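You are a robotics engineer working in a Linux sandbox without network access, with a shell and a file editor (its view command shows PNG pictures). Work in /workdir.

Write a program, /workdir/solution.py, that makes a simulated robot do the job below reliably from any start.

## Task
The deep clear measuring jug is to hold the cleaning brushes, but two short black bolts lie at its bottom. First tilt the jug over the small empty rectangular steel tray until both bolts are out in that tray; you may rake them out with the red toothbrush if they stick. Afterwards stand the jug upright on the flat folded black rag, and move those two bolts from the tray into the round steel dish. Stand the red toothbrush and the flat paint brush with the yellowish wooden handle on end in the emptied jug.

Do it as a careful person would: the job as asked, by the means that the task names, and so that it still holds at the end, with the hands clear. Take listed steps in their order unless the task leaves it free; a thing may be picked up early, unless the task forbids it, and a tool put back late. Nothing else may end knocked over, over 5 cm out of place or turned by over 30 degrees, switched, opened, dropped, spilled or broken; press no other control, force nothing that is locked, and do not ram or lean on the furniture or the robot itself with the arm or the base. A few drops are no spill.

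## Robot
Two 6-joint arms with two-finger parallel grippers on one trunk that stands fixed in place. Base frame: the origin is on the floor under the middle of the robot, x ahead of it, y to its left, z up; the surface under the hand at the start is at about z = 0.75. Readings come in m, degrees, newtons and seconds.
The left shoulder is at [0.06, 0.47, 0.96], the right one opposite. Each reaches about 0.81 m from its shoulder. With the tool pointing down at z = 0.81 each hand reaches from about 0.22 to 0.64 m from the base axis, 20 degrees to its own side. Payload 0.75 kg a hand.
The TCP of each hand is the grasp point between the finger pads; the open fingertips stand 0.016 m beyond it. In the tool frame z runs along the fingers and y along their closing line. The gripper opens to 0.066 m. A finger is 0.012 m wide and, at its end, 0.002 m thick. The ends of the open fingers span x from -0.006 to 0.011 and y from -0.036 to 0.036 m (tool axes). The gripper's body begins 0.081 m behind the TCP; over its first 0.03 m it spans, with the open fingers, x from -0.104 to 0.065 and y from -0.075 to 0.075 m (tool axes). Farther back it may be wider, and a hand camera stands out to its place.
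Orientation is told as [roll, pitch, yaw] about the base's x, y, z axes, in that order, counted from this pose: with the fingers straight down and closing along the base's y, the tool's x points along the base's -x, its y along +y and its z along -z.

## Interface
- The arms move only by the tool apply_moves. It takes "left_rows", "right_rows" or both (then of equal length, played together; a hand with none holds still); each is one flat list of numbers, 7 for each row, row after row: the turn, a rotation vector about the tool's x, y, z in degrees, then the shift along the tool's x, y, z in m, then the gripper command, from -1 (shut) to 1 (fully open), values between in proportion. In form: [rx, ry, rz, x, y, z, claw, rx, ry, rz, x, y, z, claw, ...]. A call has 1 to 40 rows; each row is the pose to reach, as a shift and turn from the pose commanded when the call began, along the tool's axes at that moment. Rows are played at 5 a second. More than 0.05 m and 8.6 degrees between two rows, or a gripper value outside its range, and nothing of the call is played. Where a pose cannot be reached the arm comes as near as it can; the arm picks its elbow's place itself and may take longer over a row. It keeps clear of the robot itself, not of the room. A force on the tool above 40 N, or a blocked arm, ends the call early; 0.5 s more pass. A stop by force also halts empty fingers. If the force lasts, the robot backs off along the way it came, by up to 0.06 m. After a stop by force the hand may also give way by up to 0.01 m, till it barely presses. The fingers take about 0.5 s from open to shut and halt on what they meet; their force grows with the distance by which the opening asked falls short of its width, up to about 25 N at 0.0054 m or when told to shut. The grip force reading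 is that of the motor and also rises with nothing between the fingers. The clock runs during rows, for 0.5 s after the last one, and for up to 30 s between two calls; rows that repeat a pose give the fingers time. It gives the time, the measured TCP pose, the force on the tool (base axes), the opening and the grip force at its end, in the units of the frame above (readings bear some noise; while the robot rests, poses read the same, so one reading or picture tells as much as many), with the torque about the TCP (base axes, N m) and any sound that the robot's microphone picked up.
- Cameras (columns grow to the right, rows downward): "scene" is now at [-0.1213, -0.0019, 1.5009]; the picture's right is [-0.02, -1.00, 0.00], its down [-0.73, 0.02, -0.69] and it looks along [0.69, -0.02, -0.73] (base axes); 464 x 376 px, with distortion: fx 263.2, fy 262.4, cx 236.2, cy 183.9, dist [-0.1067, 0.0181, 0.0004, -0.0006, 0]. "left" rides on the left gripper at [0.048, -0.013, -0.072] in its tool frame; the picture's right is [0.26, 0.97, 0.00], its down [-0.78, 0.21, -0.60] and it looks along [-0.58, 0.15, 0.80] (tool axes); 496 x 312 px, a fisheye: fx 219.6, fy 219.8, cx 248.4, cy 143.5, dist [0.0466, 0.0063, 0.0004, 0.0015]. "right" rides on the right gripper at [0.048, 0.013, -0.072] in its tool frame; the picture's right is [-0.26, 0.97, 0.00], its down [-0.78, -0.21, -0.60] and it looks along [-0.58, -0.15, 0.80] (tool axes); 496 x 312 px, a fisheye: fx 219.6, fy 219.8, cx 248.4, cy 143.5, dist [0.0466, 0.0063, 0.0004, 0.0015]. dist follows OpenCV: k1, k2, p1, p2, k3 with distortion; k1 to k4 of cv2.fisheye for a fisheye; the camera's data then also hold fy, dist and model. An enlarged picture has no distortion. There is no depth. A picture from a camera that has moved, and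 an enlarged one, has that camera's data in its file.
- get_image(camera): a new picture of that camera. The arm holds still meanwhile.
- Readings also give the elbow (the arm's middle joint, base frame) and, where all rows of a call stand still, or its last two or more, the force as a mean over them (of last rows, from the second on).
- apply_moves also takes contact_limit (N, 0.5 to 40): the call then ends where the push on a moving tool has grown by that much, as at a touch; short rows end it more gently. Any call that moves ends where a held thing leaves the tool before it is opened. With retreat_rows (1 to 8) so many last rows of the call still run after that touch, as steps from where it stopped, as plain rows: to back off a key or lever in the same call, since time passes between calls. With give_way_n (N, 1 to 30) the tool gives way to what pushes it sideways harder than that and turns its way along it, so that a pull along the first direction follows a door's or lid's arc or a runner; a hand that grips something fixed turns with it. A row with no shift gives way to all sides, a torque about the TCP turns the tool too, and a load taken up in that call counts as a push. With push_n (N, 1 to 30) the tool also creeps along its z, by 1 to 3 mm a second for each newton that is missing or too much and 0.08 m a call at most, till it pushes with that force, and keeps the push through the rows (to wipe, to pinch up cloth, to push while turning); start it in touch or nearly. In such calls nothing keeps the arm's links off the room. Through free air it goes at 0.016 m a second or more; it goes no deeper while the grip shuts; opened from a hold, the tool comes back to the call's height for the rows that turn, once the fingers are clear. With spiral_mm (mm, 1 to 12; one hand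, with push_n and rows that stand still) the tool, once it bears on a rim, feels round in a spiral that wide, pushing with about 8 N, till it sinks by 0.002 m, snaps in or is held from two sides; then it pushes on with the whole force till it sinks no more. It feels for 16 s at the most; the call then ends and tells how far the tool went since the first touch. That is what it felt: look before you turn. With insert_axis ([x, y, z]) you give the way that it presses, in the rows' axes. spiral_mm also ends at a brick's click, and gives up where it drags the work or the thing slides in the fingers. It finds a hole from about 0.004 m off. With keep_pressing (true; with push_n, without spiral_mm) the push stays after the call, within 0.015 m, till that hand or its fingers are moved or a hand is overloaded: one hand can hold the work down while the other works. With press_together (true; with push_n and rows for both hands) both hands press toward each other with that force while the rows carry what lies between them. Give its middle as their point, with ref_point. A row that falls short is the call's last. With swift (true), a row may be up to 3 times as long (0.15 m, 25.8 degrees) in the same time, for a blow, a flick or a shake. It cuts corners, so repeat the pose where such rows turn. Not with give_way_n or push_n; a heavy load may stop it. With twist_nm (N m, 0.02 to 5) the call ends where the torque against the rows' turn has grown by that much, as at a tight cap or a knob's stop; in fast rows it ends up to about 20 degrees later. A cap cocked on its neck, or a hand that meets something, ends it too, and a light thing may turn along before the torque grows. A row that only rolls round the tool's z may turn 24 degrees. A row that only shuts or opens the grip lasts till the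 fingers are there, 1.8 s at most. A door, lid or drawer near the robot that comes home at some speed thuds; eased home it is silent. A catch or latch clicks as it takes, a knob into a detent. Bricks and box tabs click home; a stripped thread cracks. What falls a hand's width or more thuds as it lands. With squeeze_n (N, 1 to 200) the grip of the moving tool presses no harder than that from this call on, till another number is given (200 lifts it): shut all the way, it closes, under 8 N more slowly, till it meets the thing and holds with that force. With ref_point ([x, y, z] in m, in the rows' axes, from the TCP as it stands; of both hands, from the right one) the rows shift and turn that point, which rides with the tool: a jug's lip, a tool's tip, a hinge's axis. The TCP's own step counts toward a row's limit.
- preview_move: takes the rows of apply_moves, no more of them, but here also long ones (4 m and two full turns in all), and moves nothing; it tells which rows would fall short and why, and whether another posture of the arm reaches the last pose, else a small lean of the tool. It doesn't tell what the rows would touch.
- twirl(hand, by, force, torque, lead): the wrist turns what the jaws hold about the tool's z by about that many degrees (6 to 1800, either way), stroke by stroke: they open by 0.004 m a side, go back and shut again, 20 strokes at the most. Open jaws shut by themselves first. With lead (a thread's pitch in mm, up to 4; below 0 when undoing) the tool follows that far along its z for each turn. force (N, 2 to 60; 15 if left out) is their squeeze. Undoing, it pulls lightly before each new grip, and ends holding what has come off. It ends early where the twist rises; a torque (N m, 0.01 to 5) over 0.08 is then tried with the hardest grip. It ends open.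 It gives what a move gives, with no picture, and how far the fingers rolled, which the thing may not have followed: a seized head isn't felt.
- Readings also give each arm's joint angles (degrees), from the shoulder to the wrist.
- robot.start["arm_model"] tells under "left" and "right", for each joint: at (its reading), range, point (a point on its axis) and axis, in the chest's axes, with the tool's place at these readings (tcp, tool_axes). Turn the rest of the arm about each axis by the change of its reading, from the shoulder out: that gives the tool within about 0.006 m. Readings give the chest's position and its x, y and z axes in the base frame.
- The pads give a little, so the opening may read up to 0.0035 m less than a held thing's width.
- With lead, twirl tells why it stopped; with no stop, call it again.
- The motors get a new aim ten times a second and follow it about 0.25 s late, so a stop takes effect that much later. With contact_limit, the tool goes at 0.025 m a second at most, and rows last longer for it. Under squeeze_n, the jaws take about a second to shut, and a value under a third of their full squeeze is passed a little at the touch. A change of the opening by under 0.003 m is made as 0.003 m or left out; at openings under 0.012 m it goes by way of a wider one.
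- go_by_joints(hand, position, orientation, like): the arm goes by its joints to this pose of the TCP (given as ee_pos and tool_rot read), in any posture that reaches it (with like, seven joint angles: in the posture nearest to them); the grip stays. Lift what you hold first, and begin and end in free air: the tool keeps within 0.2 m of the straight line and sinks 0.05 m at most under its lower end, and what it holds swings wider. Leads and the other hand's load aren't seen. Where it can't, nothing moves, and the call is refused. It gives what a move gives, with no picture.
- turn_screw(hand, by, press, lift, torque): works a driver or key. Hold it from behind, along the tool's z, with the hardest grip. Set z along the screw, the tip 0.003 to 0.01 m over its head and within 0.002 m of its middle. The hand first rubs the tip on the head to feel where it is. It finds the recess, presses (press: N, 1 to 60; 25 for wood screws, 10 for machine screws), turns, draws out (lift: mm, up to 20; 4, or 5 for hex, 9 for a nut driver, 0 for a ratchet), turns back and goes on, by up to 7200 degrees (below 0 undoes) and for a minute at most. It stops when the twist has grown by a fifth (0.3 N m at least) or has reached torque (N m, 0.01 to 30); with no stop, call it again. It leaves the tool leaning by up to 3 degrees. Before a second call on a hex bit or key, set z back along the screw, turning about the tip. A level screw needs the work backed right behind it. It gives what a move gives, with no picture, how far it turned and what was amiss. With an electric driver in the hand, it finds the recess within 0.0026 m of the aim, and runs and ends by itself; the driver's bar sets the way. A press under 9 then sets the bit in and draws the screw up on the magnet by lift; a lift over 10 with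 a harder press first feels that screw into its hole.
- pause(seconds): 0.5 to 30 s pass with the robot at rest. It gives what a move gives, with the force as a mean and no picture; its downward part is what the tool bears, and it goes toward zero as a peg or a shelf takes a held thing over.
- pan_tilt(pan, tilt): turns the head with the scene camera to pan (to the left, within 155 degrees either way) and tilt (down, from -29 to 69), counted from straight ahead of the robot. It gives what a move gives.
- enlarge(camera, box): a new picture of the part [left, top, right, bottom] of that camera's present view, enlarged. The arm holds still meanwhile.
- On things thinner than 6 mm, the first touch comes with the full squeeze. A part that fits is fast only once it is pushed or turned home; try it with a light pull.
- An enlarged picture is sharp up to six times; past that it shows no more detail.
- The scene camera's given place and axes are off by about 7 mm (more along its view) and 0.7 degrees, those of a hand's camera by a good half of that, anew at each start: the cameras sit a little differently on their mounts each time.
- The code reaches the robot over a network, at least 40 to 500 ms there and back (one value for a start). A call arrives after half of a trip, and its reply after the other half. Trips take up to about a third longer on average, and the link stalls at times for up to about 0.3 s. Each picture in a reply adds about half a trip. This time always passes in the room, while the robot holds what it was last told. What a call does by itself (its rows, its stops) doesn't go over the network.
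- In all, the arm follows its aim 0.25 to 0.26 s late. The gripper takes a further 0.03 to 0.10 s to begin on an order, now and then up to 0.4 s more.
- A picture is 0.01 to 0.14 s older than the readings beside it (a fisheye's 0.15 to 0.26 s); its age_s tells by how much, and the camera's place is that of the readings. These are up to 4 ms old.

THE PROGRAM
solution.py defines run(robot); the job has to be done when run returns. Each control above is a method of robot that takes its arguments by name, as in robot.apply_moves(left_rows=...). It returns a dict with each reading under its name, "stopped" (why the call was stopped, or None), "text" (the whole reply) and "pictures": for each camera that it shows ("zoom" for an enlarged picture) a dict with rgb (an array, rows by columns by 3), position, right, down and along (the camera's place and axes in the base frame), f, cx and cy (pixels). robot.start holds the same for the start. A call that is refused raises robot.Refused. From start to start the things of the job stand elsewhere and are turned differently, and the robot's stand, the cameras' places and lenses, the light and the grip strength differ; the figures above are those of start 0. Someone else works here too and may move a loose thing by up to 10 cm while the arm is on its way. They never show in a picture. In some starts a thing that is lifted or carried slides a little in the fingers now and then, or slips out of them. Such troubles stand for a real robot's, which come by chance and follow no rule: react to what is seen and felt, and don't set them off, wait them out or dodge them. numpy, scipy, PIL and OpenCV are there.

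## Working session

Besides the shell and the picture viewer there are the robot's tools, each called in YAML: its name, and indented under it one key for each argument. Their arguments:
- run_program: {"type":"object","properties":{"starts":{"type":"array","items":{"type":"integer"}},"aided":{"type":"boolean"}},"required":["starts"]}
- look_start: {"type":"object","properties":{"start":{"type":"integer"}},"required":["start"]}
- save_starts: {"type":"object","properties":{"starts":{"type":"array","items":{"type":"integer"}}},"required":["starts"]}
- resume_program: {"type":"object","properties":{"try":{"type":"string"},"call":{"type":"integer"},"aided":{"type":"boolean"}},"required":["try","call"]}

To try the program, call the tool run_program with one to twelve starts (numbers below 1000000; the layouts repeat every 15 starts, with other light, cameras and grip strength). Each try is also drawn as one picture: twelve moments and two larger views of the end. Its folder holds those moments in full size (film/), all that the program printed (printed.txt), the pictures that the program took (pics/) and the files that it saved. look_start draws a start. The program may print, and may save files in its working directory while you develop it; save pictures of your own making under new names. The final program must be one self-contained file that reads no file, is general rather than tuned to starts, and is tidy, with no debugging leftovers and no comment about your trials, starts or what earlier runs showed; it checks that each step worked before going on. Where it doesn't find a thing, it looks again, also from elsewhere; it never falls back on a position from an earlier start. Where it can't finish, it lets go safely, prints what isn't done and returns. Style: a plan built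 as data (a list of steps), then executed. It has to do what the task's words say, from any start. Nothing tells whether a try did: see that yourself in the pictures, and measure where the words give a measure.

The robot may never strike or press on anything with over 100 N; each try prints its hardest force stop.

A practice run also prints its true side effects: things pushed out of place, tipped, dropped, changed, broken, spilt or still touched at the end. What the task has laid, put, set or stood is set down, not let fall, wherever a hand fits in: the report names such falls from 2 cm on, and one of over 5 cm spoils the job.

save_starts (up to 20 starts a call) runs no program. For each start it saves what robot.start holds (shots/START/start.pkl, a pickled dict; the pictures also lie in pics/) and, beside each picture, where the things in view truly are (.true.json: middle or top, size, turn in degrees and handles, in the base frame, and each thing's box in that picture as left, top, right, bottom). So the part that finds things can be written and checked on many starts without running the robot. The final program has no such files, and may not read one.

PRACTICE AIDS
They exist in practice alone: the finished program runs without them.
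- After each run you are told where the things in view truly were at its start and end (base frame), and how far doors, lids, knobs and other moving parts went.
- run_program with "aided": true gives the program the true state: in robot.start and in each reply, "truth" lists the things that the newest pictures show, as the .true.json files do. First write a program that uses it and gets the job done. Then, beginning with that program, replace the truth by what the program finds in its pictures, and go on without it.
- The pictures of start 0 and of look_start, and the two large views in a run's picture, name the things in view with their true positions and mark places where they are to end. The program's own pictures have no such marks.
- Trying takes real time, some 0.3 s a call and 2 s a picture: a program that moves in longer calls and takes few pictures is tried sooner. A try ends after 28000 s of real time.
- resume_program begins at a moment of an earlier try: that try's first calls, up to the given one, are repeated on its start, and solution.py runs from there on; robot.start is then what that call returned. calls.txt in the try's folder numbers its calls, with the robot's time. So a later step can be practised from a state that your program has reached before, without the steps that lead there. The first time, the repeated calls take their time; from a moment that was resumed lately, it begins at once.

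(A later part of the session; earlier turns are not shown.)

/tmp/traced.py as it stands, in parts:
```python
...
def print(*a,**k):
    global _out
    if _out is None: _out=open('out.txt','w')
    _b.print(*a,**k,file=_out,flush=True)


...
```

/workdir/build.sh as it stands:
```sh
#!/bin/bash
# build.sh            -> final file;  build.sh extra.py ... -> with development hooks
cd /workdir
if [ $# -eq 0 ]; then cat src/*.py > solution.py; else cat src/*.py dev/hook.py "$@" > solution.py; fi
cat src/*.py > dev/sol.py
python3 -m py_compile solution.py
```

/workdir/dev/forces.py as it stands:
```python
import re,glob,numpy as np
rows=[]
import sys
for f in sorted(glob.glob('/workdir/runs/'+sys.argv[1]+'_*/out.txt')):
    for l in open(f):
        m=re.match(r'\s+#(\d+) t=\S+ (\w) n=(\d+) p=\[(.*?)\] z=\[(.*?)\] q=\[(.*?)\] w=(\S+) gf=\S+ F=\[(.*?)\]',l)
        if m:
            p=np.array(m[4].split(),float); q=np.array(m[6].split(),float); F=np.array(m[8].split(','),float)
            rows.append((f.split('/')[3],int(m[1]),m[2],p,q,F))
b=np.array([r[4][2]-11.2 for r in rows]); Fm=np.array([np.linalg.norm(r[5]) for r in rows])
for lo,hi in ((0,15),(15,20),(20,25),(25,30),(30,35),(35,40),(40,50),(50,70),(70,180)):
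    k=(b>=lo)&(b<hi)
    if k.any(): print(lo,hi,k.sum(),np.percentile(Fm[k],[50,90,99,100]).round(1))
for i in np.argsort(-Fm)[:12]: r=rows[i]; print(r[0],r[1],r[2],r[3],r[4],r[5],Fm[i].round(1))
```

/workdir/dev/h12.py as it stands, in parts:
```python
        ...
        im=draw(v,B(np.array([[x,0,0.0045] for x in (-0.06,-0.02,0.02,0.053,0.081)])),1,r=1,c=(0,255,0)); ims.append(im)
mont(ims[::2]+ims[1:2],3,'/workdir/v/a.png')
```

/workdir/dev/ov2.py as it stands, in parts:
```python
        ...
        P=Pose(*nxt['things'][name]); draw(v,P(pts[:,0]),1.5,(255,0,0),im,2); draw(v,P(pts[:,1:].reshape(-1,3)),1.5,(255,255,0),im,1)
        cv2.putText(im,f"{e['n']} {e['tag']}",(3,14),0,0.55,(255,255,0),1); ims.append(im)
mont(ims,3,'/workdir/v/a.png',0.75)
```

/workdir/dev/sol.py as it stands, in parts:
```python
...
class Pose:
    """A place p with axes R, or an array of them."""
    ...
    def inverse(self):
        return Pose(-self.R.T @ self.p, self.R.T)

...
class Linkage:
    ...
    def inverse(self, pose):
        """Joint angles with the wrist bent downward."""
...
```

run_program:
  starts: [212,70,205,49,56,58]
  aided: true

```text
start 212: the program ran to its end; ended at 816 s after 322 calls; force stops 0; side effects: none; picture: runs/038_start212/film.png
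truly, at the start (base frame, m): measuring jug middle [0.45, -0.115, 0.822], turned -90.0 degrees; small steel tray middle [0.43, -0.38, 0.766], turned -90.0 degrees; folded dark rag middle [0.362, 0.16, 0.757], turned 18.0 degrees; steel parts dish middle [0.713, -0.179, 0.771], turned -47.0 degrees; old toothbrush middle [0.34, -0.192, 0.757], turned -90.0 degrees; parts brush middle [0.28, -0.257, 0.754], turned -90.0 degrees
truly, at the end (base frame, m): measuring jug middle [0.42, 0.168, 0.827], turned -61.0 degrees; small steel tray middle [0.43, -0.38, 0.766], turned -90.0 degrees; folded dark rag middle [0.362, 0.16, 0.757], turned 18.0 degrees; short bolt middle [0.697, -0.19, 0.769], turned -152.0 degrees; steel parts dish middle [0.713, -0.179, 0.771], turned -47.0 degrees; short bolt middle [0.723, -0.15, 0.769], turned -128.0 degrees; old toothbrush middle [0.394, 0.149, 0.84], turned 61.0 degrees; parts brush middle [0.439, 0.205, 0.833], turned -145.0 degrees; green cloth middle [0.437, -0.606, 0.762], its own corners [[0.346, -0.63, 0.751], [0.424, -0.682, 0.751], [0.491, -0.572, 0.751], [0.333, -0.575, 0.751]], 46% lying open; red screwdriver middle [0.527, 0.63, 0.77], turned -32.0 degrees; unwashed fork leg middle [0.283, -0.938, 0.772], turned -90.0 degrees; ratchet handle middle [0.579, 0.722, 0.804], turned -165.0 degrees; club hammer middle [0.662, 0.707, 0.789], turned -163.0 degrees
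truly, parts that move: blow gun trigger turns from 0 (shut) to 20 (open) degrees: -0 at the start, -0 to -0 on the way, -0 at the end
The job is done.
END clock 816.3 calls 322 pictures 131 cpu 264

start 70: the program ran to its end; ended at 764 s after 331 calls; force stops 0; side effects: none; picture: runs/038_start70/film.png
truly, at the start (base frame, m): measuring jug middle [0.45, -0.115, 0.822], turned -90.0 degrees; small steel tray middle [0.43, -0.38, 0.766], turned -90.0 degrees; folded dark rag middle [0.336, 0.141, 0.757], turned -75.0 degrees; short bolt middle [0.45, -0.093, 0.759], turned -90.0 degrees; steel parts dish middle [0.744, -0.264, 0.771], turned -90.0 degrees; short bolt middle [0.45, -0.133, 0.759], turned -90.0 degrees; old toothbrush middle [0.292, -0.106, 0.757], turned -146.0 degrees; parts brush middle [0.28, -0.257, 0.754], turned -90.0 degrees; 14 mm socket middle [0.573, 0.568, 0.769], turned -90.0 degrees; red screwdriver middle [0.527, 0.63, 0.77], turned -32.0 degrees; club hammer middle [0.662, 0.707, 0.789], turned -163.0 degrees; blue pliers middle [0.623, 0.642, 0.764], turned 16.0 degrees; fork leg middle [0.625, 0.296, 0.772], turned -103.0 degrees; ratchet handle middle [0.579, 0.722, 0.804], turned -165.0 degrees; blue pliers handle middle [0.6, 0.657, 0.763], turned to 0.0 degrees (shut 0.0, open 30.0); T-handle socket wrench middle [0.638, 0.627, 0.765], turned -149.0 degrees
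truly, at the end (base frame, m): measuring jug middle [0.353, 0.075, 0.827], turned -60.0 degrees; small steel tray middle [0.43, -0.38, 0.766], turned -90.0 degrees; folded dark rag middle [0.336, 0.141, 0.757], turned -75.0 degrees; short bolt middle [0.761, -0.292, 0.769], turned 144.0 degrees; steel parts dish middle [0.744, -0.264, 0.771], turned -90.0 degrees; short bolt middle [0.723, -0.268, 0.769], turned -155.0 degrees; old toothbrush middle [0.364, 0.077, 0.834], turned -165.0 degrees; parts brush middle [0.341, 0.125, 0.833], turned -88.0 degrees; green cloth middle [0.437, -0.606, 0.762], its own corners [[0.346, -0.63, 0.751], [0.424, -0.682, 0.751], [0.491, -0.572, 0.751], [0.333, -0.575, 0.751]], 46% lying open; red screwdriver middle [0.527, 0.63, 0.77], turned -32.0 degrees; unwashed fork leg middle [0.283, -0.938, 0.772], turned -90.0 degrees; ratchet handle middle [0.579, 0.722, 0.804], turned -165.0 degrees
truly, parts that move: blue pliers handle turns from 0 (shut) to 30 (open) degrees: 0 at the start, 0 to 0 on the way, 0 at the end; blow gun trigger turns from 0 (shut) to 20 (open) degrees: -0 at the start, -0 to -0 on the way, -0 at the end
While trying to stand the toothbrush in the jug: the right arm was stopped: stopped in row 6 (right hand): the held thing left the tool; the commanded pose is now the measured one.
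The job is done.
END clock 764.1 calls 331 pictures 142 cpu 276

start 205: the program ran to its end; ended at 724 s after 307 calls; force stops 0; side effects: none; picture: runs/038_start205/film.png
truly, at the start (base frame, m): measuring jug middle [0.45, -0.115, 0.822], turned -90.0 degrees; small steel tray middle [0.43, -0.38, 0.766], turned -90.0 degrees; folded dark rag middle [0.336, 0.141, 0.757], turned -75.0 degrees; short bolt middle [0.45, -0.092, 0.759], turned -90.0 degrees; steel parts dish middle [0.744, -0.264, 0.771], turned -90.0 degrees; short bolt middle [0.45, -0.132, 0.759], turned -90.0 degrees; old toothbrush middle [0.292, -0.106, 0.757], turned -146.0 degrees; parts brush middle [0.28, -0.257, 0.754], turned -90.0 degrees; green cloth middle [0.437, -0.605, 0.762], its own corners [[0.346, -0.63, 0.751], [0.424, -0.682, 0.751], [0.491, -0.572, 0.751], [0.333, -0.575, 0.751]], 46% lying open
truly, at the end (base frame, m): measuring jug middle [0.351, 0.076, 0.827], turned -60.0 degrees; small steel tray middle [0.43, -0.38, 0.766], turned -90.0 degrees; folded dark rag middle [0.336, 0.141, 0.757], turned -75.0 degrees; short bolt middle [0.728, -0.258, 0.769], turned 22.0 degrees; steel parts dish middle [0.744, -0.264, 0.771], turned -90.0 degrees; short bolt middle [0.732, -0.278, 0.769], turned 175.0 degrees; old toothbrush middle [0.331, 0.06, 0.836], turned 108.0 degrees; parts brush middle [0.37, 0.117, 0.833], turned -137.0 degrees; green cloth middle [0.437, -0.605, 0.762], its own corners [[0.346, -0.63, 0.751], [0.424, -0.682, 0.751], [0.491, -0.572, 0.751], [0.333, -0.575, 0.751]], 46% lying open; red screwdriver middle [0.527, 0.63, 0.77], turned -32.0 degrees; unwashed fork leg middle [0.283, -0.938, 0.772], turned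 -90.0 degrees; ratchet handle middle [0.579, 0.722, 0.804], turned -165.0 degrees; club hammer middle [0.662, 0.707, 0.789], turned -163.0 degrees
truly, parts that move: blow gun trigger turns from 0 (shut) to 20 (open) degrees: -0 at the start, -0 to -0 on the way, -0 at the end
The job is done.
END clock 724.1 calls 307 pictures 131 cpu 277

start 49: the program ran to its end; ended at 2030 s after 662 calls; force stops 0; side effects: measuring jug tipped; measuring jug was dropped, not set down; picture: runs/038_start49/film.png
truly, at the start (base frame, m): measuring jug middle [0.45, -0.015, 0.822], turned -90.0 degrees; small steel tray middle [0.43, -0.28, 0.766], turned -90.0 degrees; folded dark rag middle [0.36, 0.291, 0.757], turned -129.0 degrees; steel parts dish middle [0.631, -0.071, 0.771], turned 11.0 degrees; old toothbrush middle [0.291, 0.008, 0.757], turned 141.0 degrees; parts brush middle [0.279, -0.106, 0.754], turned -155.0 degrees
truly, at the end (base frame, m): measuring jug middle [0.379, 0.272, 0.803], turned 13.0 degrees; small steel tray middle [0.43, -0.28, 0.766], turned -90.0 degrees; folded dark rag middle [0.365, 0.318, 0.757], turned -127.0 degrees; short bolt middle [0.615, -0.078, 0.769], turned -129.0 degrees; steel parts dish middle [0.631, -0.071, 0.771], turned 11.0 degrees; short bolt middle [0.649, -0.053, 0.769], turned -144.0 degrees; old toothbrush middle [0.291, 0.008, 0.757], turned 141.0 degrees; parts brush middle [0.279, -0.106, 0.754], turned -155.0 degrees; unwashed fork leg middle [0.283, -0.838, 0.772], turned -90.0 degrees; green cloth middle [0.437, -0.506, 0.762], its own corners [[0.346, -0.53, 0.751], [0.424, -0.582, 0.751], [0.491, -0.472, 0.751], [0.333, -0.475, 0.751]], 46% lying open; red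 screwdriver middle [0.527, 0.73, 0.77], turned -32.0 degrees; fork inner tube middle [0.372, -0.89, 0.762], turned 0.0 degrees
truly, parts that move: blow gun trigger turns from 0 (shut) to 20 (open) degrees: -0 at the start, -0 to -0 on the way, -0 at the end
While trying to stand the jug upright on the rag: the jug cannot be found.
While trying to stand the jug upright on the rag: the jug cannot be found.
While trying to stand the jug upright on the rag: the jug cannot be found.
While trying to stand the jug upright on the rag: the jug cannot be found.
While trying to stand the jug upright on the rag: the jug cannot be found.
While trying to stand the jug upright on the rag: the jug cannot be found.
While trying to stand the jug upright on the rag: the jug cannot be found.
While trying to stand the jug upright on the rag: the jug cannot be found.
While trying to stand the jug upright on the rag: the jug cannot be found.
While trying to stand the jug upright on the rag: the jug cannot be found.
While trying to stand the jug upright on the rag: the jug cannot be found.
Not done: stand the jug upright on the rag; stand the toothbrush in the jug; stand the paint brush in the jug.
END clock 2029.7 calls 662 pictures 398 cpu 648

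start 56: the program ran to its end; ended at 882 s after 349 calls; force stops 0; side effects: none; picture: runs/038_start56/film.png
truly, at the start (base frame, m): measuring jug middle [0.45, 0.085, 0.822], turned -90.0 degrees; small steel tray middle [0.43, -0.18, 0.766], turned -90.0 degrees; folded dark rag middle [0.33, 0.436, 0.757], turned -80.0 degrees; steel parts dish middle [0.61, 0.06, 0.771], turned -92.0 degrees; old toothbrush middle [0.34, 0.008, 0.757], turned -90.0 degrees; parts brush middle [0.268, 0.023, 0.754], turned 130.0 degrees
truly, at the end (base frame, m): measuring jug middle [0.349, 0.373, 0.827], turned -39.0 degrees; small steel tray middle [0.43, -0.18, 0.766], turned -90.0 degrees; folded dark rag middle [0.33, 0.436, 0.757], turned -80.0 degrees; short bolt middle [0.597, 0.08, 0.769], turned 168.0 degrees; steel parts dish middle [0.61, 0.06, 0.771], turned -92.0 degrees; short bolt middle [0.628, 0.056, 0.769], turned 151.0 degrees; old toothbrush middle [0.329, 0.346, 0.84], turned 80.0 degrees; parts brush middle [0.333, 0.416, 0.832], turned -89.0 degrees; unwashed fork leg middle [0.283, -0.738, 0.772], turned -90.0 degrees; fork inner tube middle [0.372, -0.79, 0.762], turned 0.0 degrees; fork inner tube middle [0.412, -0.79, 0.762], turned 0.0 degrees; fork spring middle [0.457, -0.8, 0.758], turned 0.0 degrees; green cloth middle [0.437, -0.406, 0.762], its own corners [[0.346, -0.43, 0.751], [0.424, -0.482, 0.751], [0.491, -0.372, 0.751], [0.333, -0.375, 0.751]], 46% lying open; fork spring middle [0.485, -0.8, 0.758], turned 0.0 degrees
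The job is done.
END clock 882.4 calls 349 pictures 132 cpu 398

start 58: the program ran to its end; ended at 666 s after 282 calls; force stops 0; side effects: none; picture: runs/038_start58/film.png
truly, at the start (base frame, m): measuring jug middle [0.45, -0.115, 0.822], turned -90.0 degrees; small steel tray middle [0.43, -0.38, 0.766], turned -90.0 degrees; folded dark rag middle [0.399, 0.237, 0.757], turned -109.0 degrees; short bolt middle [0.45, -0.093, 0.759], turned -90.0 degrees; steel parts dish middle [0.715, -0.173, 0.771], turned -26.0 degrees; short bolt middle [0.45, -0.133, 0.759], turned -90.0 degrees; old toothbrush middle [0.292, -0.109, 0.757], turned 166.0 degrees; parts brush middle [0.28, -0.257, 0.754], turned -90.0 degrees; green cloth middle [0.437, -0.606, 0.762], its own corners [[0.346, -0.63, 0.751], [0.424, -0.682, 0.751], [0.491, -0.572, 0.751], [0.333, -0.575, 0.751]], 46% lying open
truly, at the end (base frame, m): measuring jug middle [0.385, 0.173, 0.827], turned -61.0 degrees; small steel tray middle [0.43, -0.38, 0.766], turned -90.0 degrees; folded dark rag middle [0.4, 0.237, 0.757], turned -109.0 degrees; short bolt middle [0.708, -0.183, 0.769], turned 23.0 degrees; steel parts dish middle [0.715, -0.173, 0.771], turned -26.0 degrees; short bolt middle [0.718, -0.155, 0.769], turned -137.0 degrees; old toothbrush middle [0.375, 0.15, 0.837], turned 94.0 degrees; parts brush middle [0.415, 0.189, 0.833], turned -176.0 degrees; green cloth middle [0.437, -0.606, 0.762], its own corners [[0.346, -0.63, 0.751], [0.424, -0.682, 0.751], [0.491, -0.572, 0.751], [0.333, -0.575, 0.751]], 46% lying open; red screwdriver middle [0.527, 0.63, 0.77], turned -32.0 degrees; unwashed fork leg middle [0.283, -0.938, 0.772], turned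 -90.0 degrees
truly, parts that move: blow gun trigger turns from 0 (shut) to 20 (open) degrees: -0 at the start, -0 to -0 on the way, -0 at the end
The job is done.
END clock 665.9 calls 282 pictures 124 cpu 216
```

```bash
cd /workdir && sed -i "s#^for f in sorted.*#import sys\nfor f in sorted(glob.glob('/workdir/runs/'+sys.argv[1]+'_*/out.txt')):#; s/\[:25\]/[:12]/" dev/forces.py && python3 dev/forces.py 038
```

```text
25 30 5 [31.4 32.1 32.1 32.1]
30 35 14 [27.6 31.8 33.  33. ]
35 40 91 [23.4 32.6 34.  34.3]
40 50 63 [24.  28.4 32.7 33.8]
50 70 254 [17.7 24.4 29.  30.1]
70 180 702 [12.9 19.2 22.4 25.4]
038_start205 143 r [ 0.719 -0.265  0.837] [18. 56. 50.  0. 38. -6.] [32.5 10.3 -3.4] 34.3
038_start70 150 r [ 0.717 -0.262  0.792] [18. 60. 51.  0. 33. -6.] [31.9  9.7 -6.5] 34.0
038_start49 386 r [ 0.637 -0.058  0.835] [ 40.  57.  53. -34.  29.  41.] [24.6 22.1 -7.2] 33.8
038_start212 197 r [ 0.71  -0.179  0.796] [ 19.  64.  47.  37.  27. -42.] [ 30.6   8.8 -10.5] 33.5
038_start70 149 r [ 0.718 -0.261  0.793] [18. 60. 51.  1. 33. -6.] [30.2 10.7 -8.9] 33.3
038_start70 146 r [ 0.719 -0.26   0.8  ] [18. 59. 51.  0. 33. -5.] [31.1  9.5 -6.9] 33.2
038_start212 196 r [ 0.712 -0.18   0.798] [ 19.  64.  46.  36.  27. -42.] [30.4  9.3 -9. ] 33.0
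038_start212 193 r [ 0.708 -0.179  0.832] [ 19.  60.  48.  34.  30. -39.] [31.2  7.7 -7.4] 33.0
038_start49 497 l [ 0.326 -0.105  1.039] [  72.   36.   49.  -26.   63. -149.] [ -8.5  30.2 -10.1] 33.0
038_start49 619 l [ 0.326 -0.109  1.04 ] [  72.   37.   47.  -25.   64. -150.] [-7.9 30.6 -9.1] 32.9
038_start49 177 l [ 0.325 -0.107  1.04 ] [  72.   37.   48.  -25.   64. -149.] [-8.5 30.3 -9.5] 32.9
038_start49 298 l [ 0.327 -0.107  1.04 ] [  72.   37.   48.  -25.   64. -149.] [ -7.7  29.9 -10.4] 32.6
```

```bash
cd /workdir && grep -n "stand_jug\|While" runs/038_start49/out.txt | head -4; awk '/> stand_jug/{f=1} f{print; n++} n>62{exit}' runs/038_start49/out.txt | sed 's/right joints allow.*//; s/left joints allow.*//' | cut -c1-200
```

```text
158:While trying to stand the jug upright on the rag: the jug cannot be found.
197:While trying to stand the jug upright on the rag: the jug cannot be found.
236:While trying to stand the jug upright on the rag: the jug cannot be found.
275:While trying to stand the jug upright on the rag: the jug cannot be found.
```

View /workdir/runs/038_start49/film.png

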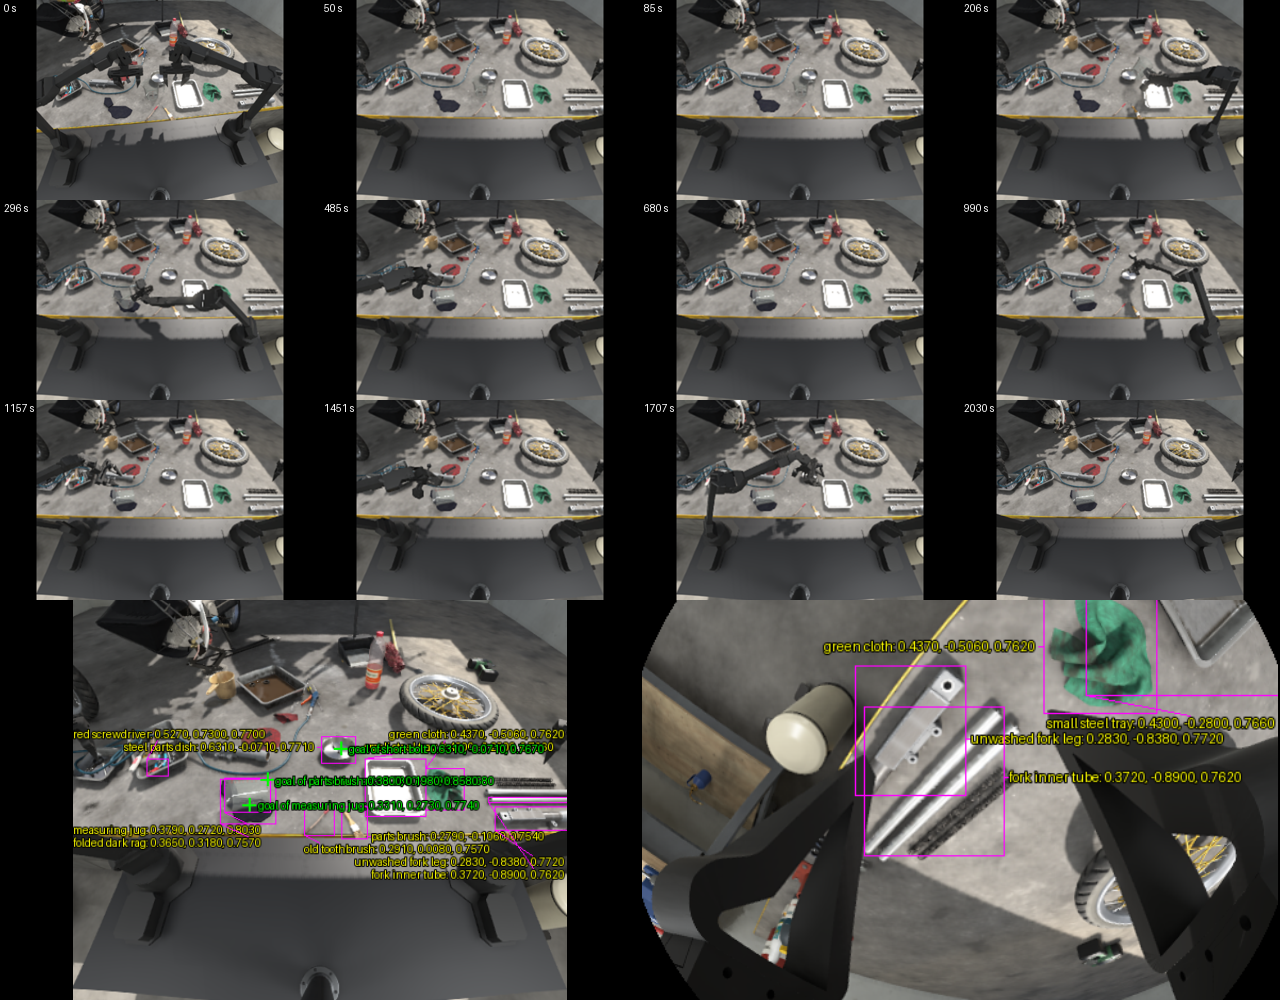

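```bash
cd /workdir && sed -n 28,135p runs/038_start49/out.txt | sed 's/right joints allow.*//; s/left joints allow.*//' | cut -c1-170
```

```text
> locate
> locate tray jug
> finds_again tray
   spot tray 1 (0.431,-0.276,0.750 yaw -180 tilt 0) 0.98
> finds_again jug
   spot jug 1 (0.453,0.003,0.750 yaw 90 tilt 0) 0.55
> fetch jug
   holds jug 3 [(2.0, 'r', 0), (1.9, 'r', 0.1), (1.6, 'r', 0.4)]
> take jug
  #45 t=120.0 r n=3 p=[ 0.267 -0.63   1.1  ] z=[ 0.03  0.01 -1.  ] q=[-39. -19. 102.   0.  97.  -4.] w=0.0311 gf=0.1 F=[0.2, -1.2, 1.7]
  #46 t=127.7 r n=33 p=[ 0.376 -0.091  0.882] z=[ 0.9  -0.   -0.43] q=[ 71.  30. 109. -88.  60. -48.] w=0.0311 gf=0.1 F=[-0.1, 1.7, 4.6]
> finds_again jug
   spot jug 2 (0.453,0.003,0.750 yaw 90 tilt 0) 0.59
  #49 t=133.2 r n=5 p=[ 0.394 -0.091  0.867] z=[ 0.91  0.   -0.42] q=[ 68.  32. 107. -91.  58. -46.] w=0.0311 gf=0.0 F=[-5.8, -12.3, 5.8]
  #50 t=134.9 r n=4 p=[ 0.393 -0.093  0.868] z=[ 0.91 -0.   -0.42] q=[ 68.  32. 108. -91.  58. -47.] w=0.0311 gf=0.1 F=[7.8, 14.5, -9.5]
  #51 t=136.3 r n=2 p=[ 0.391 -0.092  0.869] z=[ 0.91 -0.   -0.42] q=[ 69.  32. 108. -90.  59. -47.] w=0.0311 gf=0.0 F=[-0.1, -2.5, -9.0]
> finds_again jug
   spot jug 2 (0.452,0.003,0.750 yaw 89 tilt 0) 0.58
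  #54 t=141.6 r n=7 p=[ 0.42  -0.092  0.861] z=[ 0.91 -0.01 -0.42] q=[ 65.  35. 104. -92.  57. -47.] w=0.0311 gf=0.1 F=[-7.7, -12.7, 5.3]
  #55 t=143.0 r n=2 p=[ 0.42  -0.092  0.856] z=[ 0.9  -0.02 -0.42] q=[ 65.  36. 103. -92.  57. -47.] w=0.0311 gf=0.1 F=[-5.7, -14.5, 4.9]
  #56 t=144.9 r n=5 p=[ 0.444 -0.092  0.845] z=[ 0.9  -0.02 -0.43] q=[ 62.  38. 101. -94.  55. -47.] w=0.0311 gf=0.1 F=[-7.7, -12.5, 6.6]
  #57 t=146.7 r n=3 p=[ 0.445 -0.091  0.845] z=[ 0.91 -0.01 -0.42] q=[ 62.  39. 100. -94.  55. -46.] w=0.0091 gf=32.5 F=[-7.3, -11.9, 5.8]
  #58 t=149.0 r n=6 p=[ 0.444 -0.091  0.888] z=[ 0.9  -0.02 -0.43] q=[ 62.  33. 101. -90.  55. -55.] w=0.0091 gf=32.8 F=[3.7, 10.1, -11.4]
> check_hold
   seat change mm [ 1.3 -0.  -3.9] deg [0.4 0.6 1.3]
< take jug cpu 9
< fetch jug cpu 9
> bring tray
  #61 t=164.5 r n=40 p=[ 0.56  -0.325  0.976] z=[ 0.18  0.67 -0.72] q=[ 1. 24. 83. 45. 68. 49.] w=0.0091 gf=32.6 F=[-20.4, 0.4, -5.7]
  #62 t=167.4 r n=9 p=[ 0.63  -0.359  0.903] z=[ 0.3   0.85 -0.43] q=[-7. 44. 75. 71. 69. 68.] w=0.0091 gf=32.8 F=[-17.1, 2.1, 2.2]
> check_hold
   seat change mm [-1.5  0.2 -0.4] deg [ 2.4 -3.   0.1]
> finds_again tray
   spot tray 2 (0.431,-0.277,0.750 yaw -179 tilt 0) 0.83
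  #67 t=178.8 r n=16 p=[ 0.565 -0.335  0.98 ] z=[ 0.71  0.68 -0.18] q=[ -0.  18. 117. 117.  53. -36.] w=0.0091 gf=33.1 F=[17.1, 0.3, -8.7]
  #68 t=185.7 r n=29 p=[ 0.429 -0.285  0.942] z=[0.68 0.69 0.22] q=[  11.   28.  144.  144.   98. -116.] w=0.0091 gf=33.1 F=[5.0, -0.2, 5.1]
  #69 t=191.3 r n=23 p=[ 0.634 -0.36   0.927] z=[ 0.25  0.85 -0.47] q=[-6. 44. 69. 65. 72. 75.] w=0.0091 gf=32.6 F=[-16.1, 2.4, 1.1]
> check_hold
   seat change mm [1.2 0.5 1.8] deg [ 0.5 -0.1 -1.3]
> put
> bring
  #72 t=206.0 r n=40 p=[ 0.485 -0.222  0.904] z=[ 0.76 -0.14 -0.63] q=[ 46.  19. 110. -74.  43. -37.] w=0.0091 gf=33.2 F=[-12.1, -10.8, 1.4]
  #73 t=208.9 r n=10 p=[ 0.462 -0.094  0.891] z=[ 0.86  0.21 -0.47] q=[  56.   28.  107. -105.   38.  -50.] w=0.0091 gf=32.6 F=[-1.5, -4.2, 4.0]
> check_hold
   seat change mm [-1.5 -1.2 -4.4] deg [ 0.6 -0.   0.2]
  #76 t=215.0 r n=4 p=[ 0.457 -0.092  0.891] z=[ 0.86  0.22 -0.47] q=[  56.   27.  108. -106.   38.  -49.] w=0.0091 gf=32.9 F=[10.7, 13.4, -10.1]
  #77 t=217.4 r n=7 p=[ 0.455 -0.093  0.863] z=[ 0.86  0.23 -0.46] q=[  56.   31.  109. -112.   40.  -40.] w=0.0091 gf=33.0 F=[1.2, 1.5, 5.6]
  #78 t=218.8 r n=2 p=[ 0.457 -0.095  0.86 ] z=[ 0.86  0.22 -0.46] q=[  56.   32.  109. -112.   40.  -41.] w=0.0091 gf=33.2 F=[-9.2, -11.9, 4.9]
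  #79 t=220.7 r n=4 p=[ 0.458 -0.092  0.849] z=[ 0.86  0.23 -0.46] q=[  56.   33.  108. -114.   40.  -38.] w=0.0091 gf=33.6 F=[-6.6, -10.9, 5.6]
  #80 t=222.6 r n=5 p=[ 0.458 -0.093  0.848] z=[ 0.86  0.22 -0.47] q=[  56.   33.  108. -114.   40.  -39.] w=0.0091 gf=33.3 F=[6.1, 6.8, -9.7]
  #81 t=224.4 r n=3 p=[ 0.458 -0.093  0.849] z=[ 0.86  0.22 -0.46] q=[  56.   33.  108. -114.   40.  -38.] w=0.0311 gf=0.1 F=[6.4, 7.4, -8.6]
  #82 t=227.2 r n=9 p=[ 0.397 -0.107  0.887] z=[ 0.86  0.23 -0.45] q=[  63.   22.  120. -108.   44.  -39.] w=0.0311 gf=0.1 F=[8.0, 13.3, -9.5]
> let_go
  #83 t=234.8 r n=33 p=[ 0.258 -0.63   1.1  ] z=[ 0.  0. -1.] q=[-39. -19. 102.  -1.  98.  -6.] w=0.0311 gf=0.2 F=[-8.1, 8.6, -11.3]
> count_bolts tray
> locate tray
> finds_again tray
   spot tray 1 (0.431,-0.276,0.750 yaw -180 tilt 0) 0.98
  #85 t=238.5 r n=3 p=[ 0.259 -0.63   1.1  ] z=[ 0.01  0.   -1.  ] q=[-39. -19. 102.  -1.  98.  -6.] w=0.0661 gf=0.0 F=[0.2, -0.8, 2.0]
  #86 t=245.7 r n=31 p=[ 0.438 -0.272  0.951] z=[ 0.65 -0.04 -0.76] q=[  40.    1.  120.  -49.   38. -115.] w=0.0661 gf=0.1 F=[-10.7, -7.9, 0.8]
   sure [1.21, 1.2] next 0.53
   bolts tray ['(0.449,-0.249,0.752 yaw -87 tilt 0)', '(0.442,-0.302,0.752 yaw 48 tilt 0)']
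> locate rag jug
  #91 t=260.0 r n=31 p=[ 0.26  -0.63   1.099] z=[ 0.  0. -1.] q=[-39. -19. 102.  -1.  98.  -6.] w=0.0661 gf=0.0 F=[-8.2, 8.3, -12.0]
> finds_again rag
   spot rag 1 (0.358,0.294,0.750 yaw -130 tilt 0) 0.94
> finds_again jug
   spot jug 1 (0.451,0.003,0.750 yaw 99 tilt 0) 0.59
> fetch jug
   holds jug 3 [(2.0, 'r', 0), (1.9, 'r', 0.1), (1.6, 'r', 0.4)]
> take jug
  #94 t=264.9 r n=3 p=[ 0.26  -0.631  1.1  ] z=[ 0.  0. -1.] q=[-39. -19. 102.  -1.  98.  -6.] w=0.0311 gf=0.0 F=[-2.2, 2.0, -1.1]
  #95 t=270.5 r n=23 p=[ 0.387 -0.101  0.874] z=[ 0.95  0.16 -0.26] q=[  68.   32.  118. -112.   62.  150.] w=0.0311 gf=0.0 F=[-3.3, -7.0, 6.9]
> finds_again jug
   spot jug 2 (0.451,0.003,0.750 yaw 98 tilt 0) 0.55
  #98 t=276.0 r n=4 p=[ 0.405 -0.101  0.867] z=[ 0.96  0.13 -0.26] q=[  66.   34.  114. -111.   62.  148.] w=0.0311 gf=0.1 F=[-6.6, -11.8, 6.5]
> finds_again jug
   spot jug 2 (0.451,0.003,0.750 yaw 99 tilt 0) 0.59
  #101 t=281.7 r n=5 p=[ 0.437 -0.095  0.86 ] z=[ 0.96  0.14 -0.26] q=[  62.   37.  110. -115.   59.  148.] w=0.0311 gf=0.1 F=[-7.5, -12.8, 6.6]
  #102 t=283.7 r n=5 p=[ 0.463 -0.092  0.853] z=[ 0.95  0.15 -0.26] q=[  59.   39.  106. -119.   57.  148.] w=0.0311 gf=0.0 F=[-9.3, -11.8, 6.7]
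  #103 t=285.5 r n=3 p=[ 0.464 -0.091  0.853] z=[ 0.96  0.15 -0.26] q=[  59.   40.  106. -118.   57.  147.] w=0.0091 gf=32.6 F=[-6.1, -9.2, 6.4]
  #104 t=287.7 r n=6 p=[ 0.465 -0.093  0.897] z=[ 0.95  0.15 -0.26] q=[  59.   33.  107. -115.   54.  140.] w=0.0091 gf=32.6 F=[6.3, 13.7, -12.0]
> check_hold
   seat change mm [-2.2  1.1 -4. ] deg [ 1.1 -0.2  1.7]
> put rag
> bring rag
  #107 t=295.7 r n=15 p=[0.378 0.169 0.9  ] z=[ 0.75  0.6  -0.27] q=[  72.   53.   64. -105.   34.  115.] w=0.0091 gf=33.2 F=[-7.9, -21.5, 4.7]
> check_hold
   seat change mm [ 0.3  1.1 -0.3] deg [0.2 0.1 0.6]
> finds_again rag
   spot rag 2 (0.361,0.296,0.750 yaw -129 tilt 0) 0.77
  #112 t=304.9 r n=4 p=[0.379 0.179 0.913] z=[ 0.75  0.62 -0.24] q=[  72.   54.   61. -105.   34.  116.] w=0.0091 gf=33.0 F=[-9.7, -22.6, 3.9]
  #113 t=306.6 r n=4 p=[0.38  0.174 0.902] z=[ 0.75  0.61 -0.26] q=[  72.   54.   62. -105.   34.  116.] w=0.0091 gf=33.1 F=[3.1, 8.1, -0.4]
  #114 t=308.9 r n=6 p=[0.382 0.174 0.905] z=[ 0.76  0.6  -0.26] q=[  72.   54.   62. -104.   34.  115.] w=0.0091 gf=33.2 F=[0.6, -1.7, -9.8]
  #115 t=311.2 r n=7 p=[0.381 0.177 0.88 ] z=[ 0.75  0.61 -0.25] q=[  72.   57.   61. -108.   35.  120.] w=0.0091 gf=33.1 F=[-6.7, -23.8, 6.0]
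  #116 t=313.0 r n=4 p=[0.38  0.177 0.876] z=[ 0.75  0.61 -0.25] q=[  72.   58.   61. -109.   35.  121.] w=0.0091 gf=33.1 F=[0.9, 3.7, 3.4]
  #117 t=315.0 r n=5 p=[0.379 0.175 0.871] z=[ 0.75  0.61 -0.26] q=[  72.   58.   62. -110.   34.  121.] w=0.0091 gf=33.3 F=[7.0, 23.9, -12.5]
  #118 t=316.3 r n=2 p=[0.381 0.173 0.872] z=[ 0.76  0.6  -0.26] q=[  72.   58.   62. -109.   35.  121.] w=0.0091 gf=32.5 F=[0.6, -4.2, -9.6]
  #119 t=318.5 r n=6 p=[0.381 0.177 0.866] z=[ 0.75  0.61 -0.25] q=[  72.   59.   61. -111.   35.  123.] w=0.0091 gf=32.9 F=[-8.9, -21.9, 6.6]
  #120 t=320.8 r n=6 p=[0.38  0.175 0.864] z=[ 0.75  0.61 -0.26] q=[  72.   58.   61. -111.   35.  122.] w=0.0091 gf=32.9 F=[7.3, 16.8, -12.1]
  #121 t=322.5 r n=3 p=[0.38  0.175 0.871] z=[ 0.75  0.61 -0.25] q=[  72.   58.   61. -111.   35.  123.] w=0.0311 gf=0.1 F=[4.6, 17.5, -10.4]
  #122 t=325.3 r n=9 p=[0.324 0.129 0.891] z=[ 0.75  0.62 -0.25] q=[  77.   45.   84. -118.   42.  136.] w=0.0311 gf=0.5 F=[6.2, 21.9, -10.3]
> locate rag jug
  #123 t=331.6 r n=26 p=[ 0.259 -0.63   1.1  ] z=[-0.  0. -1.] q=[-39. -19. 102.  -2.  98.  -5.] w=0.0311 gf=0.0 F=[-7.5, 7.7, -10.5]
> finds_again rag
   spot rag 1 (0.364,0.320,0.750 yaw -128 tilt 0) 0.71
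> finds_again jug
   spot jug 1 (0.218,0.240,0.750 yaw 140 tilt 0) 0.12
```

```bash
cd /workdir/dev && export OMP_NUM_THREADS=1 OPENBLAS_NUM_THREADS=1; python3 - <<'EOF'
import pickle,cv2,numpy as np
L=pickle.load(open('/workdir/runs/038_start49/log.pkl','rb'))
t=[]
for e in L:
    if 105<=e['n']<=126:
        im=e['pic']['rgb'][:,:,::-1].copy(); s=min(480/im.shape[1],360/im.shape[0]); im=cv2.resize(im,None,fx=s,fy=s,interpolation=cv2.INTER_AREA)
        T=np.zeros((361,481,3),np.uint8); T[:im.shape[0],:im.shape[1]]=im; cv2.putText(T,f"{e['n']} {e['tag']}",(2,14),0,0.5,(0,255,255)); t.append(T)
        print(e['n'],e['cam'],e['tag'],[(x['name'],x['centre'],x['yaw'],x.get('tilt')) for x in e['truth'] or [] if x['name'] in('measuring jug','folded dark rag')])
        h=e.get('hold')
        if h:
            from sol import Pose
            P=Pose(h[4],h[5])@Pose(h[2],h[3]).inverse(); print('   believed jug middle',P([0,0,0.072]).round(4),round(P.yaw),round(P.tilt,1))
while len(t)%3: t.append(t[0]*0)
cv2.imwrite('/workdir/v/a.png',np.vstack([np.hstack(t[i:i+3]) for i in range(0,len(t),3)]))
EOF
ls ../runs/038_start49/film; grep -n "RAG_MIDDLE\|RAG_OUTLINE\|FLOORS =" -A2 ../src/25_things.py | head -30
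```

```text
105 scene check_hold [('measuring jug', [0.451, -0.017, 0.863], -80.0, 3), ('folded dark rag', [0.36, 0.291, 0.757], -129.0, 0)]
   believed jug middle [0.4525 0.0025 0.8639] 99 1.0
106 right check_hold [('measuring jug', [0.451, -0.017, 0.863], -80.0, 3), ('folded dark rag', [0.36, 0.291, 0.757], -129.0, 0)]
   believed jug middle [0.4525 0.0025 0.8639] 99 1.0
108 scene check_hold [('measuring jug', [0.327, 0.23, 0.868], -50.0, 2), ('folded dark rag', [0.36, 0.291, 0.757], -129.0, 0)]
   believed jug middle [0.3212 0.2457 0.864 ] 130 1.3
109 right check_hold [('measuring jug', [0.327, 0.23, 0.868], -50.0, 2), ('folded dark rag', [0.36, 0.291, 0.757], -129.0, 0)]
   believed jug middle [0.3212 0.2457 0.864 ] 130 1.3
110 scene finds_again rag [('measuring jug', [0.327, 0.231, 0.868], -50.0, 2), ('folded dark rag', [0.36, 0.291, 0.757], -129.0, 0)]
   believed jug middle [0.322  0.2445 0.8633] 130 1.7
111 right finds_again rag [('measuring jug', [0.327, 0.231, 0.868], -50.0, 2), ('folded dark rag', [0.36, 0.291, 0.757], -129.0, 0)]
   believed jug middle [0.322  0.2445 0.8633] 130 1.7
124 scene finds_again rag [('measuring jug', [0.379, 0.272, 0.803], 13.0, 86), ('folded dark rag', [0.365, 0.318, 0.757], -127.0, 0)]
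125 scene finds_again jug [('measuring jug', [0.379, 0.272, 0.803], 13.0, 86), ('folded dark rag', [0.365, 0.318, 0.757], -127.0, 0)]
126 scene locate rag jug [('measuring jug', [0.379, 0.272, 0.803], 13.0, 86), ('folded dark rag', [0.365, 0.318, 0.757], -127.0, 0)]
00_0s.png
01_50s.png
02_85s.png
03_206s.png
04_296s.png
05_485s.png
06_680s.png
07_990s.png
08_1157s.png
09_1451s.png
10_1707s.png
11_2030s.png
57:RAG_OUTLINE = ((-33, 3), (-30, 24), (-97, 53), (-137, 25), (-97, -22), (-44, -26), (-31, -44), (5, -47),
58-               (38, -64), (76, -58), (96, -38), (130, -13), (138, 27), (126, 63), (58, 61))
59:RAG_MIDDLE = np.array([0.057, 0.0, 0.0])
60-BRUSHES = {"toothbrush": (-0.082, 0.081), "paint brush": (-0.075, 0.076)}       # x of the two ends
61-BRUSH_MIDDLE = 0.0045                       # the height of a brush's middle line
--
63:FLOORS = {"tray": (rounded_box(120, 81, 16), 0.002), "dish": (ring(58), 0.012), "rag": (RAG_OUTLINE, 0.006),
64-          "jug": (ring(48), JUG_FLOOR)}
65-
--
104:RAG_PROBES = loop_probes(RAG_OUTLINE, 50, (-5, 7, 7), 6, DARK, 0.5, 1)
105-TOOTHBRUSH_PROBES = joined(
106-    bar_probes(-60, -30, 10, 7, RED, 0.35, 2),                                                  # the red grip
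```

View /workdir/v/a.png

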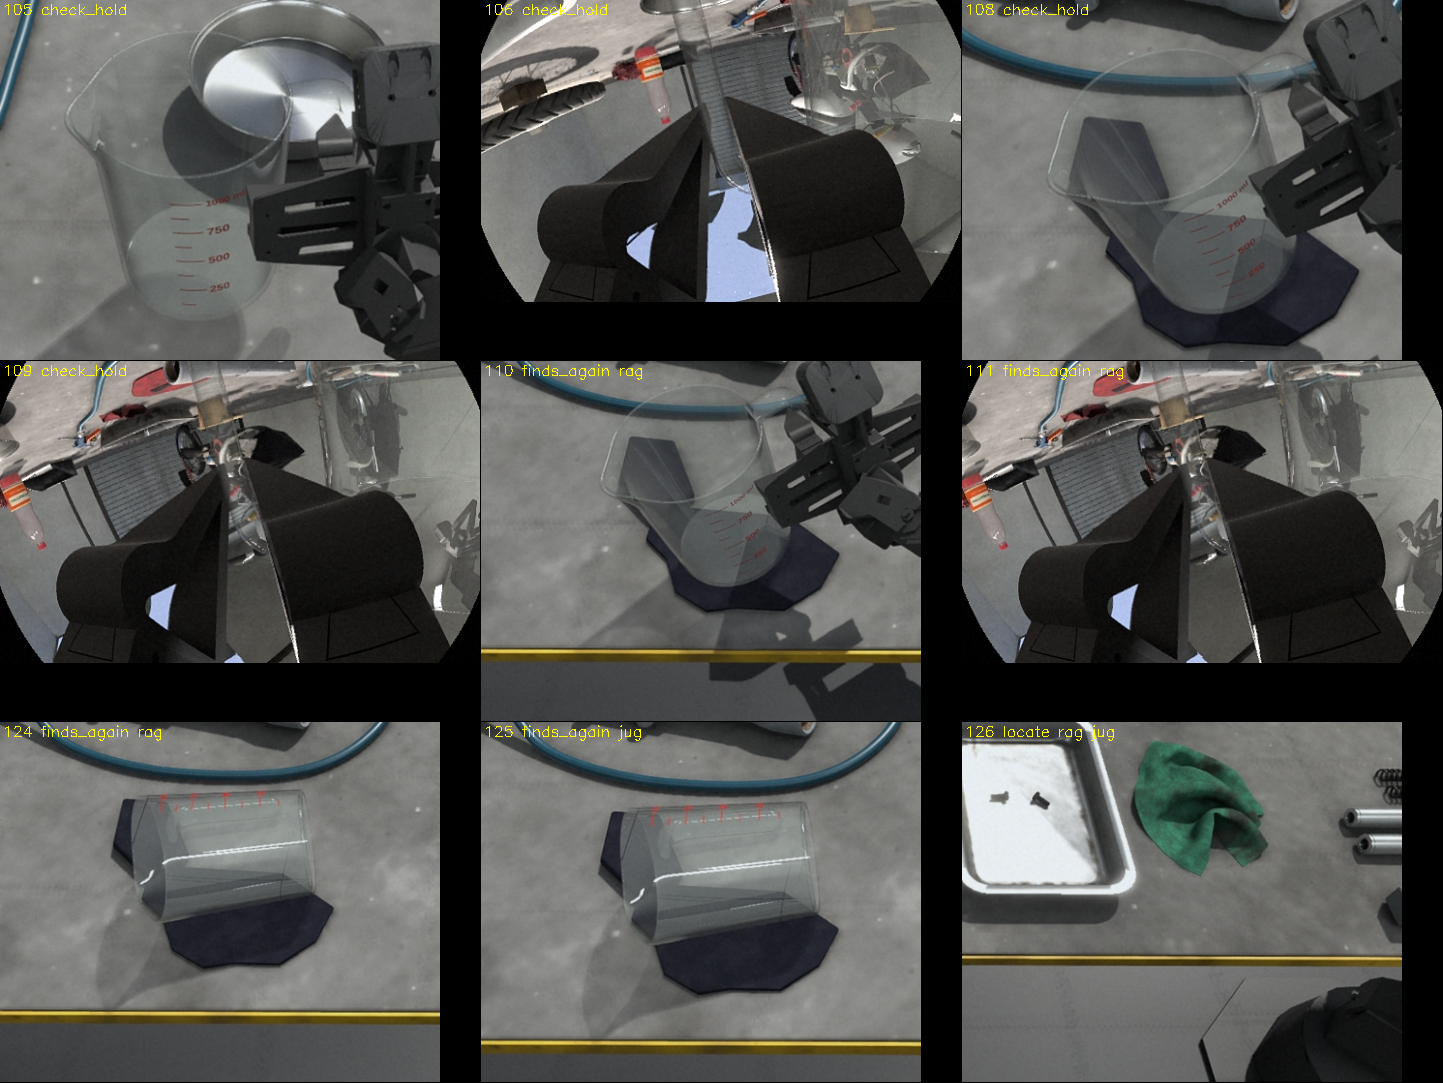

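```bash
cd /workdir && sed -n 118,124p runs/038_start49/calls.txt; cat > solution.py <<'EOF'
def run(robot):
    r = robot.enlarge(camera="scene", box=[90, 120, 230, 240])
    r = robot.get_image(camera="right")
    print([(x["name"], x["centre"], x["yaw"], x.get("tilt")) for x in r["truth"] if x["name"] in ("measuring jug", "folded dark rag")])
    print(r["right_ee_pos"], r["right_gripper_width"])
EOF
```

```text
118 316.3 s apply_moves
119 318.5 s apply_moves
120 320.8 s apply_moves
121 322.5 s apply_moves
122 325.3 s apply_moves
123 331.6 s apply_moves
124 332.1 s enlarge
```

resume_program:
  try: "038_start49"
  call: 120
  aided: true

```text
start 49: the program crashed; ended at 322 s after 2 calls; force stops 0; side effects: measuring jug is still touched; picture: runs/039_start49/film.png
truly, at the start (base frame, m): measuring jug middle [0.45, -0.015, 0.822], turned -90.0 degrees; small steel tray middle [0.43, -0.28, 0.766], turned -90.0 degrees; folded dark rag middle [0.36, 0.291, 0.757], turned -129.0 degrees; steel parts dish middle [0.631, -0.071, 0.771], turned 11.0 degrees; old toothbrush middle [0.291, 0.008, 0.757], turned 141.0 degrees; parts brush middle [0.279, -0.106, 0.754], turned -155.0 degrees
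truly, at the end (base frame, m): measuring jug middle [0.33, 0.236, 0.834], turned -50.0 degrees; small steel tray middle [0.43, -0.28, 0.766], turned -90.0 degrees; folded dark rag middle [0.36, 0.291, 0.757], turned -129.0 degrees; steel parts dish middle [0.631, -0.071, 0.771], turned 11.0 degrees; old toothbrush middle [0.291, 0.008, 0.757], turned 141.0 degrees; parts brush middle [0.279, -0.106, 0.754], turned -155.0 degrees; fork leg middle [0.625, 0.396, 0.772], turned -103.0 degrees; emery cloth strip middle [0.714, 0.305, 0.757], its own corners [[0.648, 0.348, 0.757], [0.756, 0.241, 0.756], [0.777, 0.259, 0.757], [0.669, 0.366, 0.757]], 100% lying open; round red rag middle [0.721, 0.294, 0.753], its own corners [[0.627, 0.338, 0.753], [0.679, 0.203, 0.753], [0.811, 0.252, 0.753], [0.765, 0.387, 0.753]], 100% lying open; red screwdriver middle [0.527, 0.73, 0.77], turned -32.0 degrees
[('measuring jug', [0.33, 0.236, 0.834], -50.0, 1), ('folded dark rag', [0.36, 0.291, 0.757], -129.0, 0)]
Traceback (most recent call last):
  File "solution.py", line 5, in run
    print(r["right_ee_pos"], r["right_gripper_width"])
          ~^^^^^^^^^^^^^^^^
KeyError: 'right_ee_pos'
```

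resume_program:
  try: "038_start49"
  call: 121
  aided: true

```text
start 49: the program crashed; ended at 324 s after 2 calls; force stops 0; side effects: measuring jug is still touched; picture: runs/040_start49/film.png
truly, at the start (base frame, m): measuring jug middle [0.45, -0.015, 0.822], turned -90.0 degrees; small steel tray middle [0.43, -0.28, 0.766], turned -90.0 degrees; folded dark rag middle [0.36, 0.291, 0.757], turned -129.0 degrees; steel parts dish middle [0.631, -0.071, 0.771], turned 11.0 degrees; old toothbrush middle [0.291, 0.008, 0.757], turned 141.0 degrees; parts brush middle [0.279, -0.106, 0.754], turned -155.0 degrees
truly, at the end (base frame, m): measuring jug middle [0.336, 0.232, 0.827], turned -46.0 degrees; small steel tray middle [0.43, -0.28, 0.766], turned -90.0 degrees; folded dark rag middle [0.362, 0.288, 0.757], turned -128.0 degrees; steel parts dish middle [0.631, -0.071, 0.771], turned 11.0 degrees; old toothbrush middle [0.291, 0.008, 0.757], turned 141.0 degrees; parts brush middle [0.279, -0.106, 0.754], turned -155.0 degrees; fork leg middle [0.625, 0.396, 0.772], turned -103.0 degrees; emery cloth strip middle [0.714, 0.305, 0.757], its own corners [[0.648, 0.348, 0.757], [0.756, 0.241, 0.756], [0.777, 0.259, 0.757], [0.669, 0.366, 0.757]], 100% lying open; round red rag middle [0.721, 0.294, 0.753], its own corners [[0.627, 0.338, 0.753], [0.679, 0.203, 0.753], [0.811, 0.252, 0.753], [0.765, 0.387, 0.753]], 100% lying open; red screwdriver middle [0.527, 0.73, 0.77], turned -32.0 degrees
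[('measuring jug', [0.336, 0.232, 0.827], -46.0, 0), ('folded dark rag', [0.362, 0.288, 0.757], -128.0, 0)]
Traceback (most recent call last):
  File "solution.py", line 5, in run
    print(r["right_ee_pos"], r["right_gripper_width"])
          ~^^^^^^^^^^^^^^^^
KeyError: 'right_ee_pos'
```

resume_program:
  try: "038_start49"
  call: 122
  aided: true

```text
start 49: the program crashed; ended at 327 s after 2 calls; force stops 0; side effects: measuring jug is still touched; picture: runs/041_start49/film.png
truly, at the start (base frame, m): measuring jug middle [0.45, -0.015, 0.822], turned -90.0 degrees; small steel tray middle [0.43, -0.28, 0.766], turned -90.0 degrees; folded dark rag middle [0.36, 0.291, 0.757], turned -129.0 degrees; steel parts dish middle [0.631, -0.071, 0.771], turned 11.0 degrees; old toothbrush middle [0.291, 0.008, 0.757], turned 141.0 degrees; parts brush middle [0.279, -0.106, 0.754], turned -155.0 degrees
truly, at the end (base frame, m): measuring jug middle [0.31, 0.199, 0.834], turned -72.0 degrees; small steel tray middle [0.43, -0.28, 0.766], turned -90.0 degrees; folded dark rag middle [0.361, 0.281, 0.757], turned -126.0 degrees; steel parts dish middle [0.631, -0.071, 0.771], turned 11.0 degrees; old toothbrush middle [0.291, 0.008, 0.757], turned 141.0 degrees; parts brush middle [0.279, -0.106, 0.754], turned -155.0 degrees; red screwdriver middle [0.527, 0.73, 0.77], turned -32.0 degrees; fork leg middle [0.625, 0.396, 0.772], turned -103.0 degrees
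[('measuring jug', [0.31, 0.199, 0.834], -72.0, 6), ('folded dark rag', [0.361, 0.281, 0.757], -126.0, 0)]
Traceback (most recent call last):
  File "solution.py", line 5, in run
    print(r["right_ee_pos"], r["right_gripper_width"])
          ~^^^^^^^^^^^^^^^^
KeyError: 'right_ee_pos'
```

```bash
cd /workdir && ./build.sh && ls runs/039_start49/pics runs/04[01]_start49/pics | tail -20
```

```text
runs/039_start49/pics:
151_zoom.json
151_zoom.png
152_right.json
152_right.png

runs/040_start49/pics:
153_zoom.json
153_zoom.png
154_right.json
154_right.png

runs/041_start49/pics:
154_zoom.json
154_zoom.png
155_right.json
155_right.png
```

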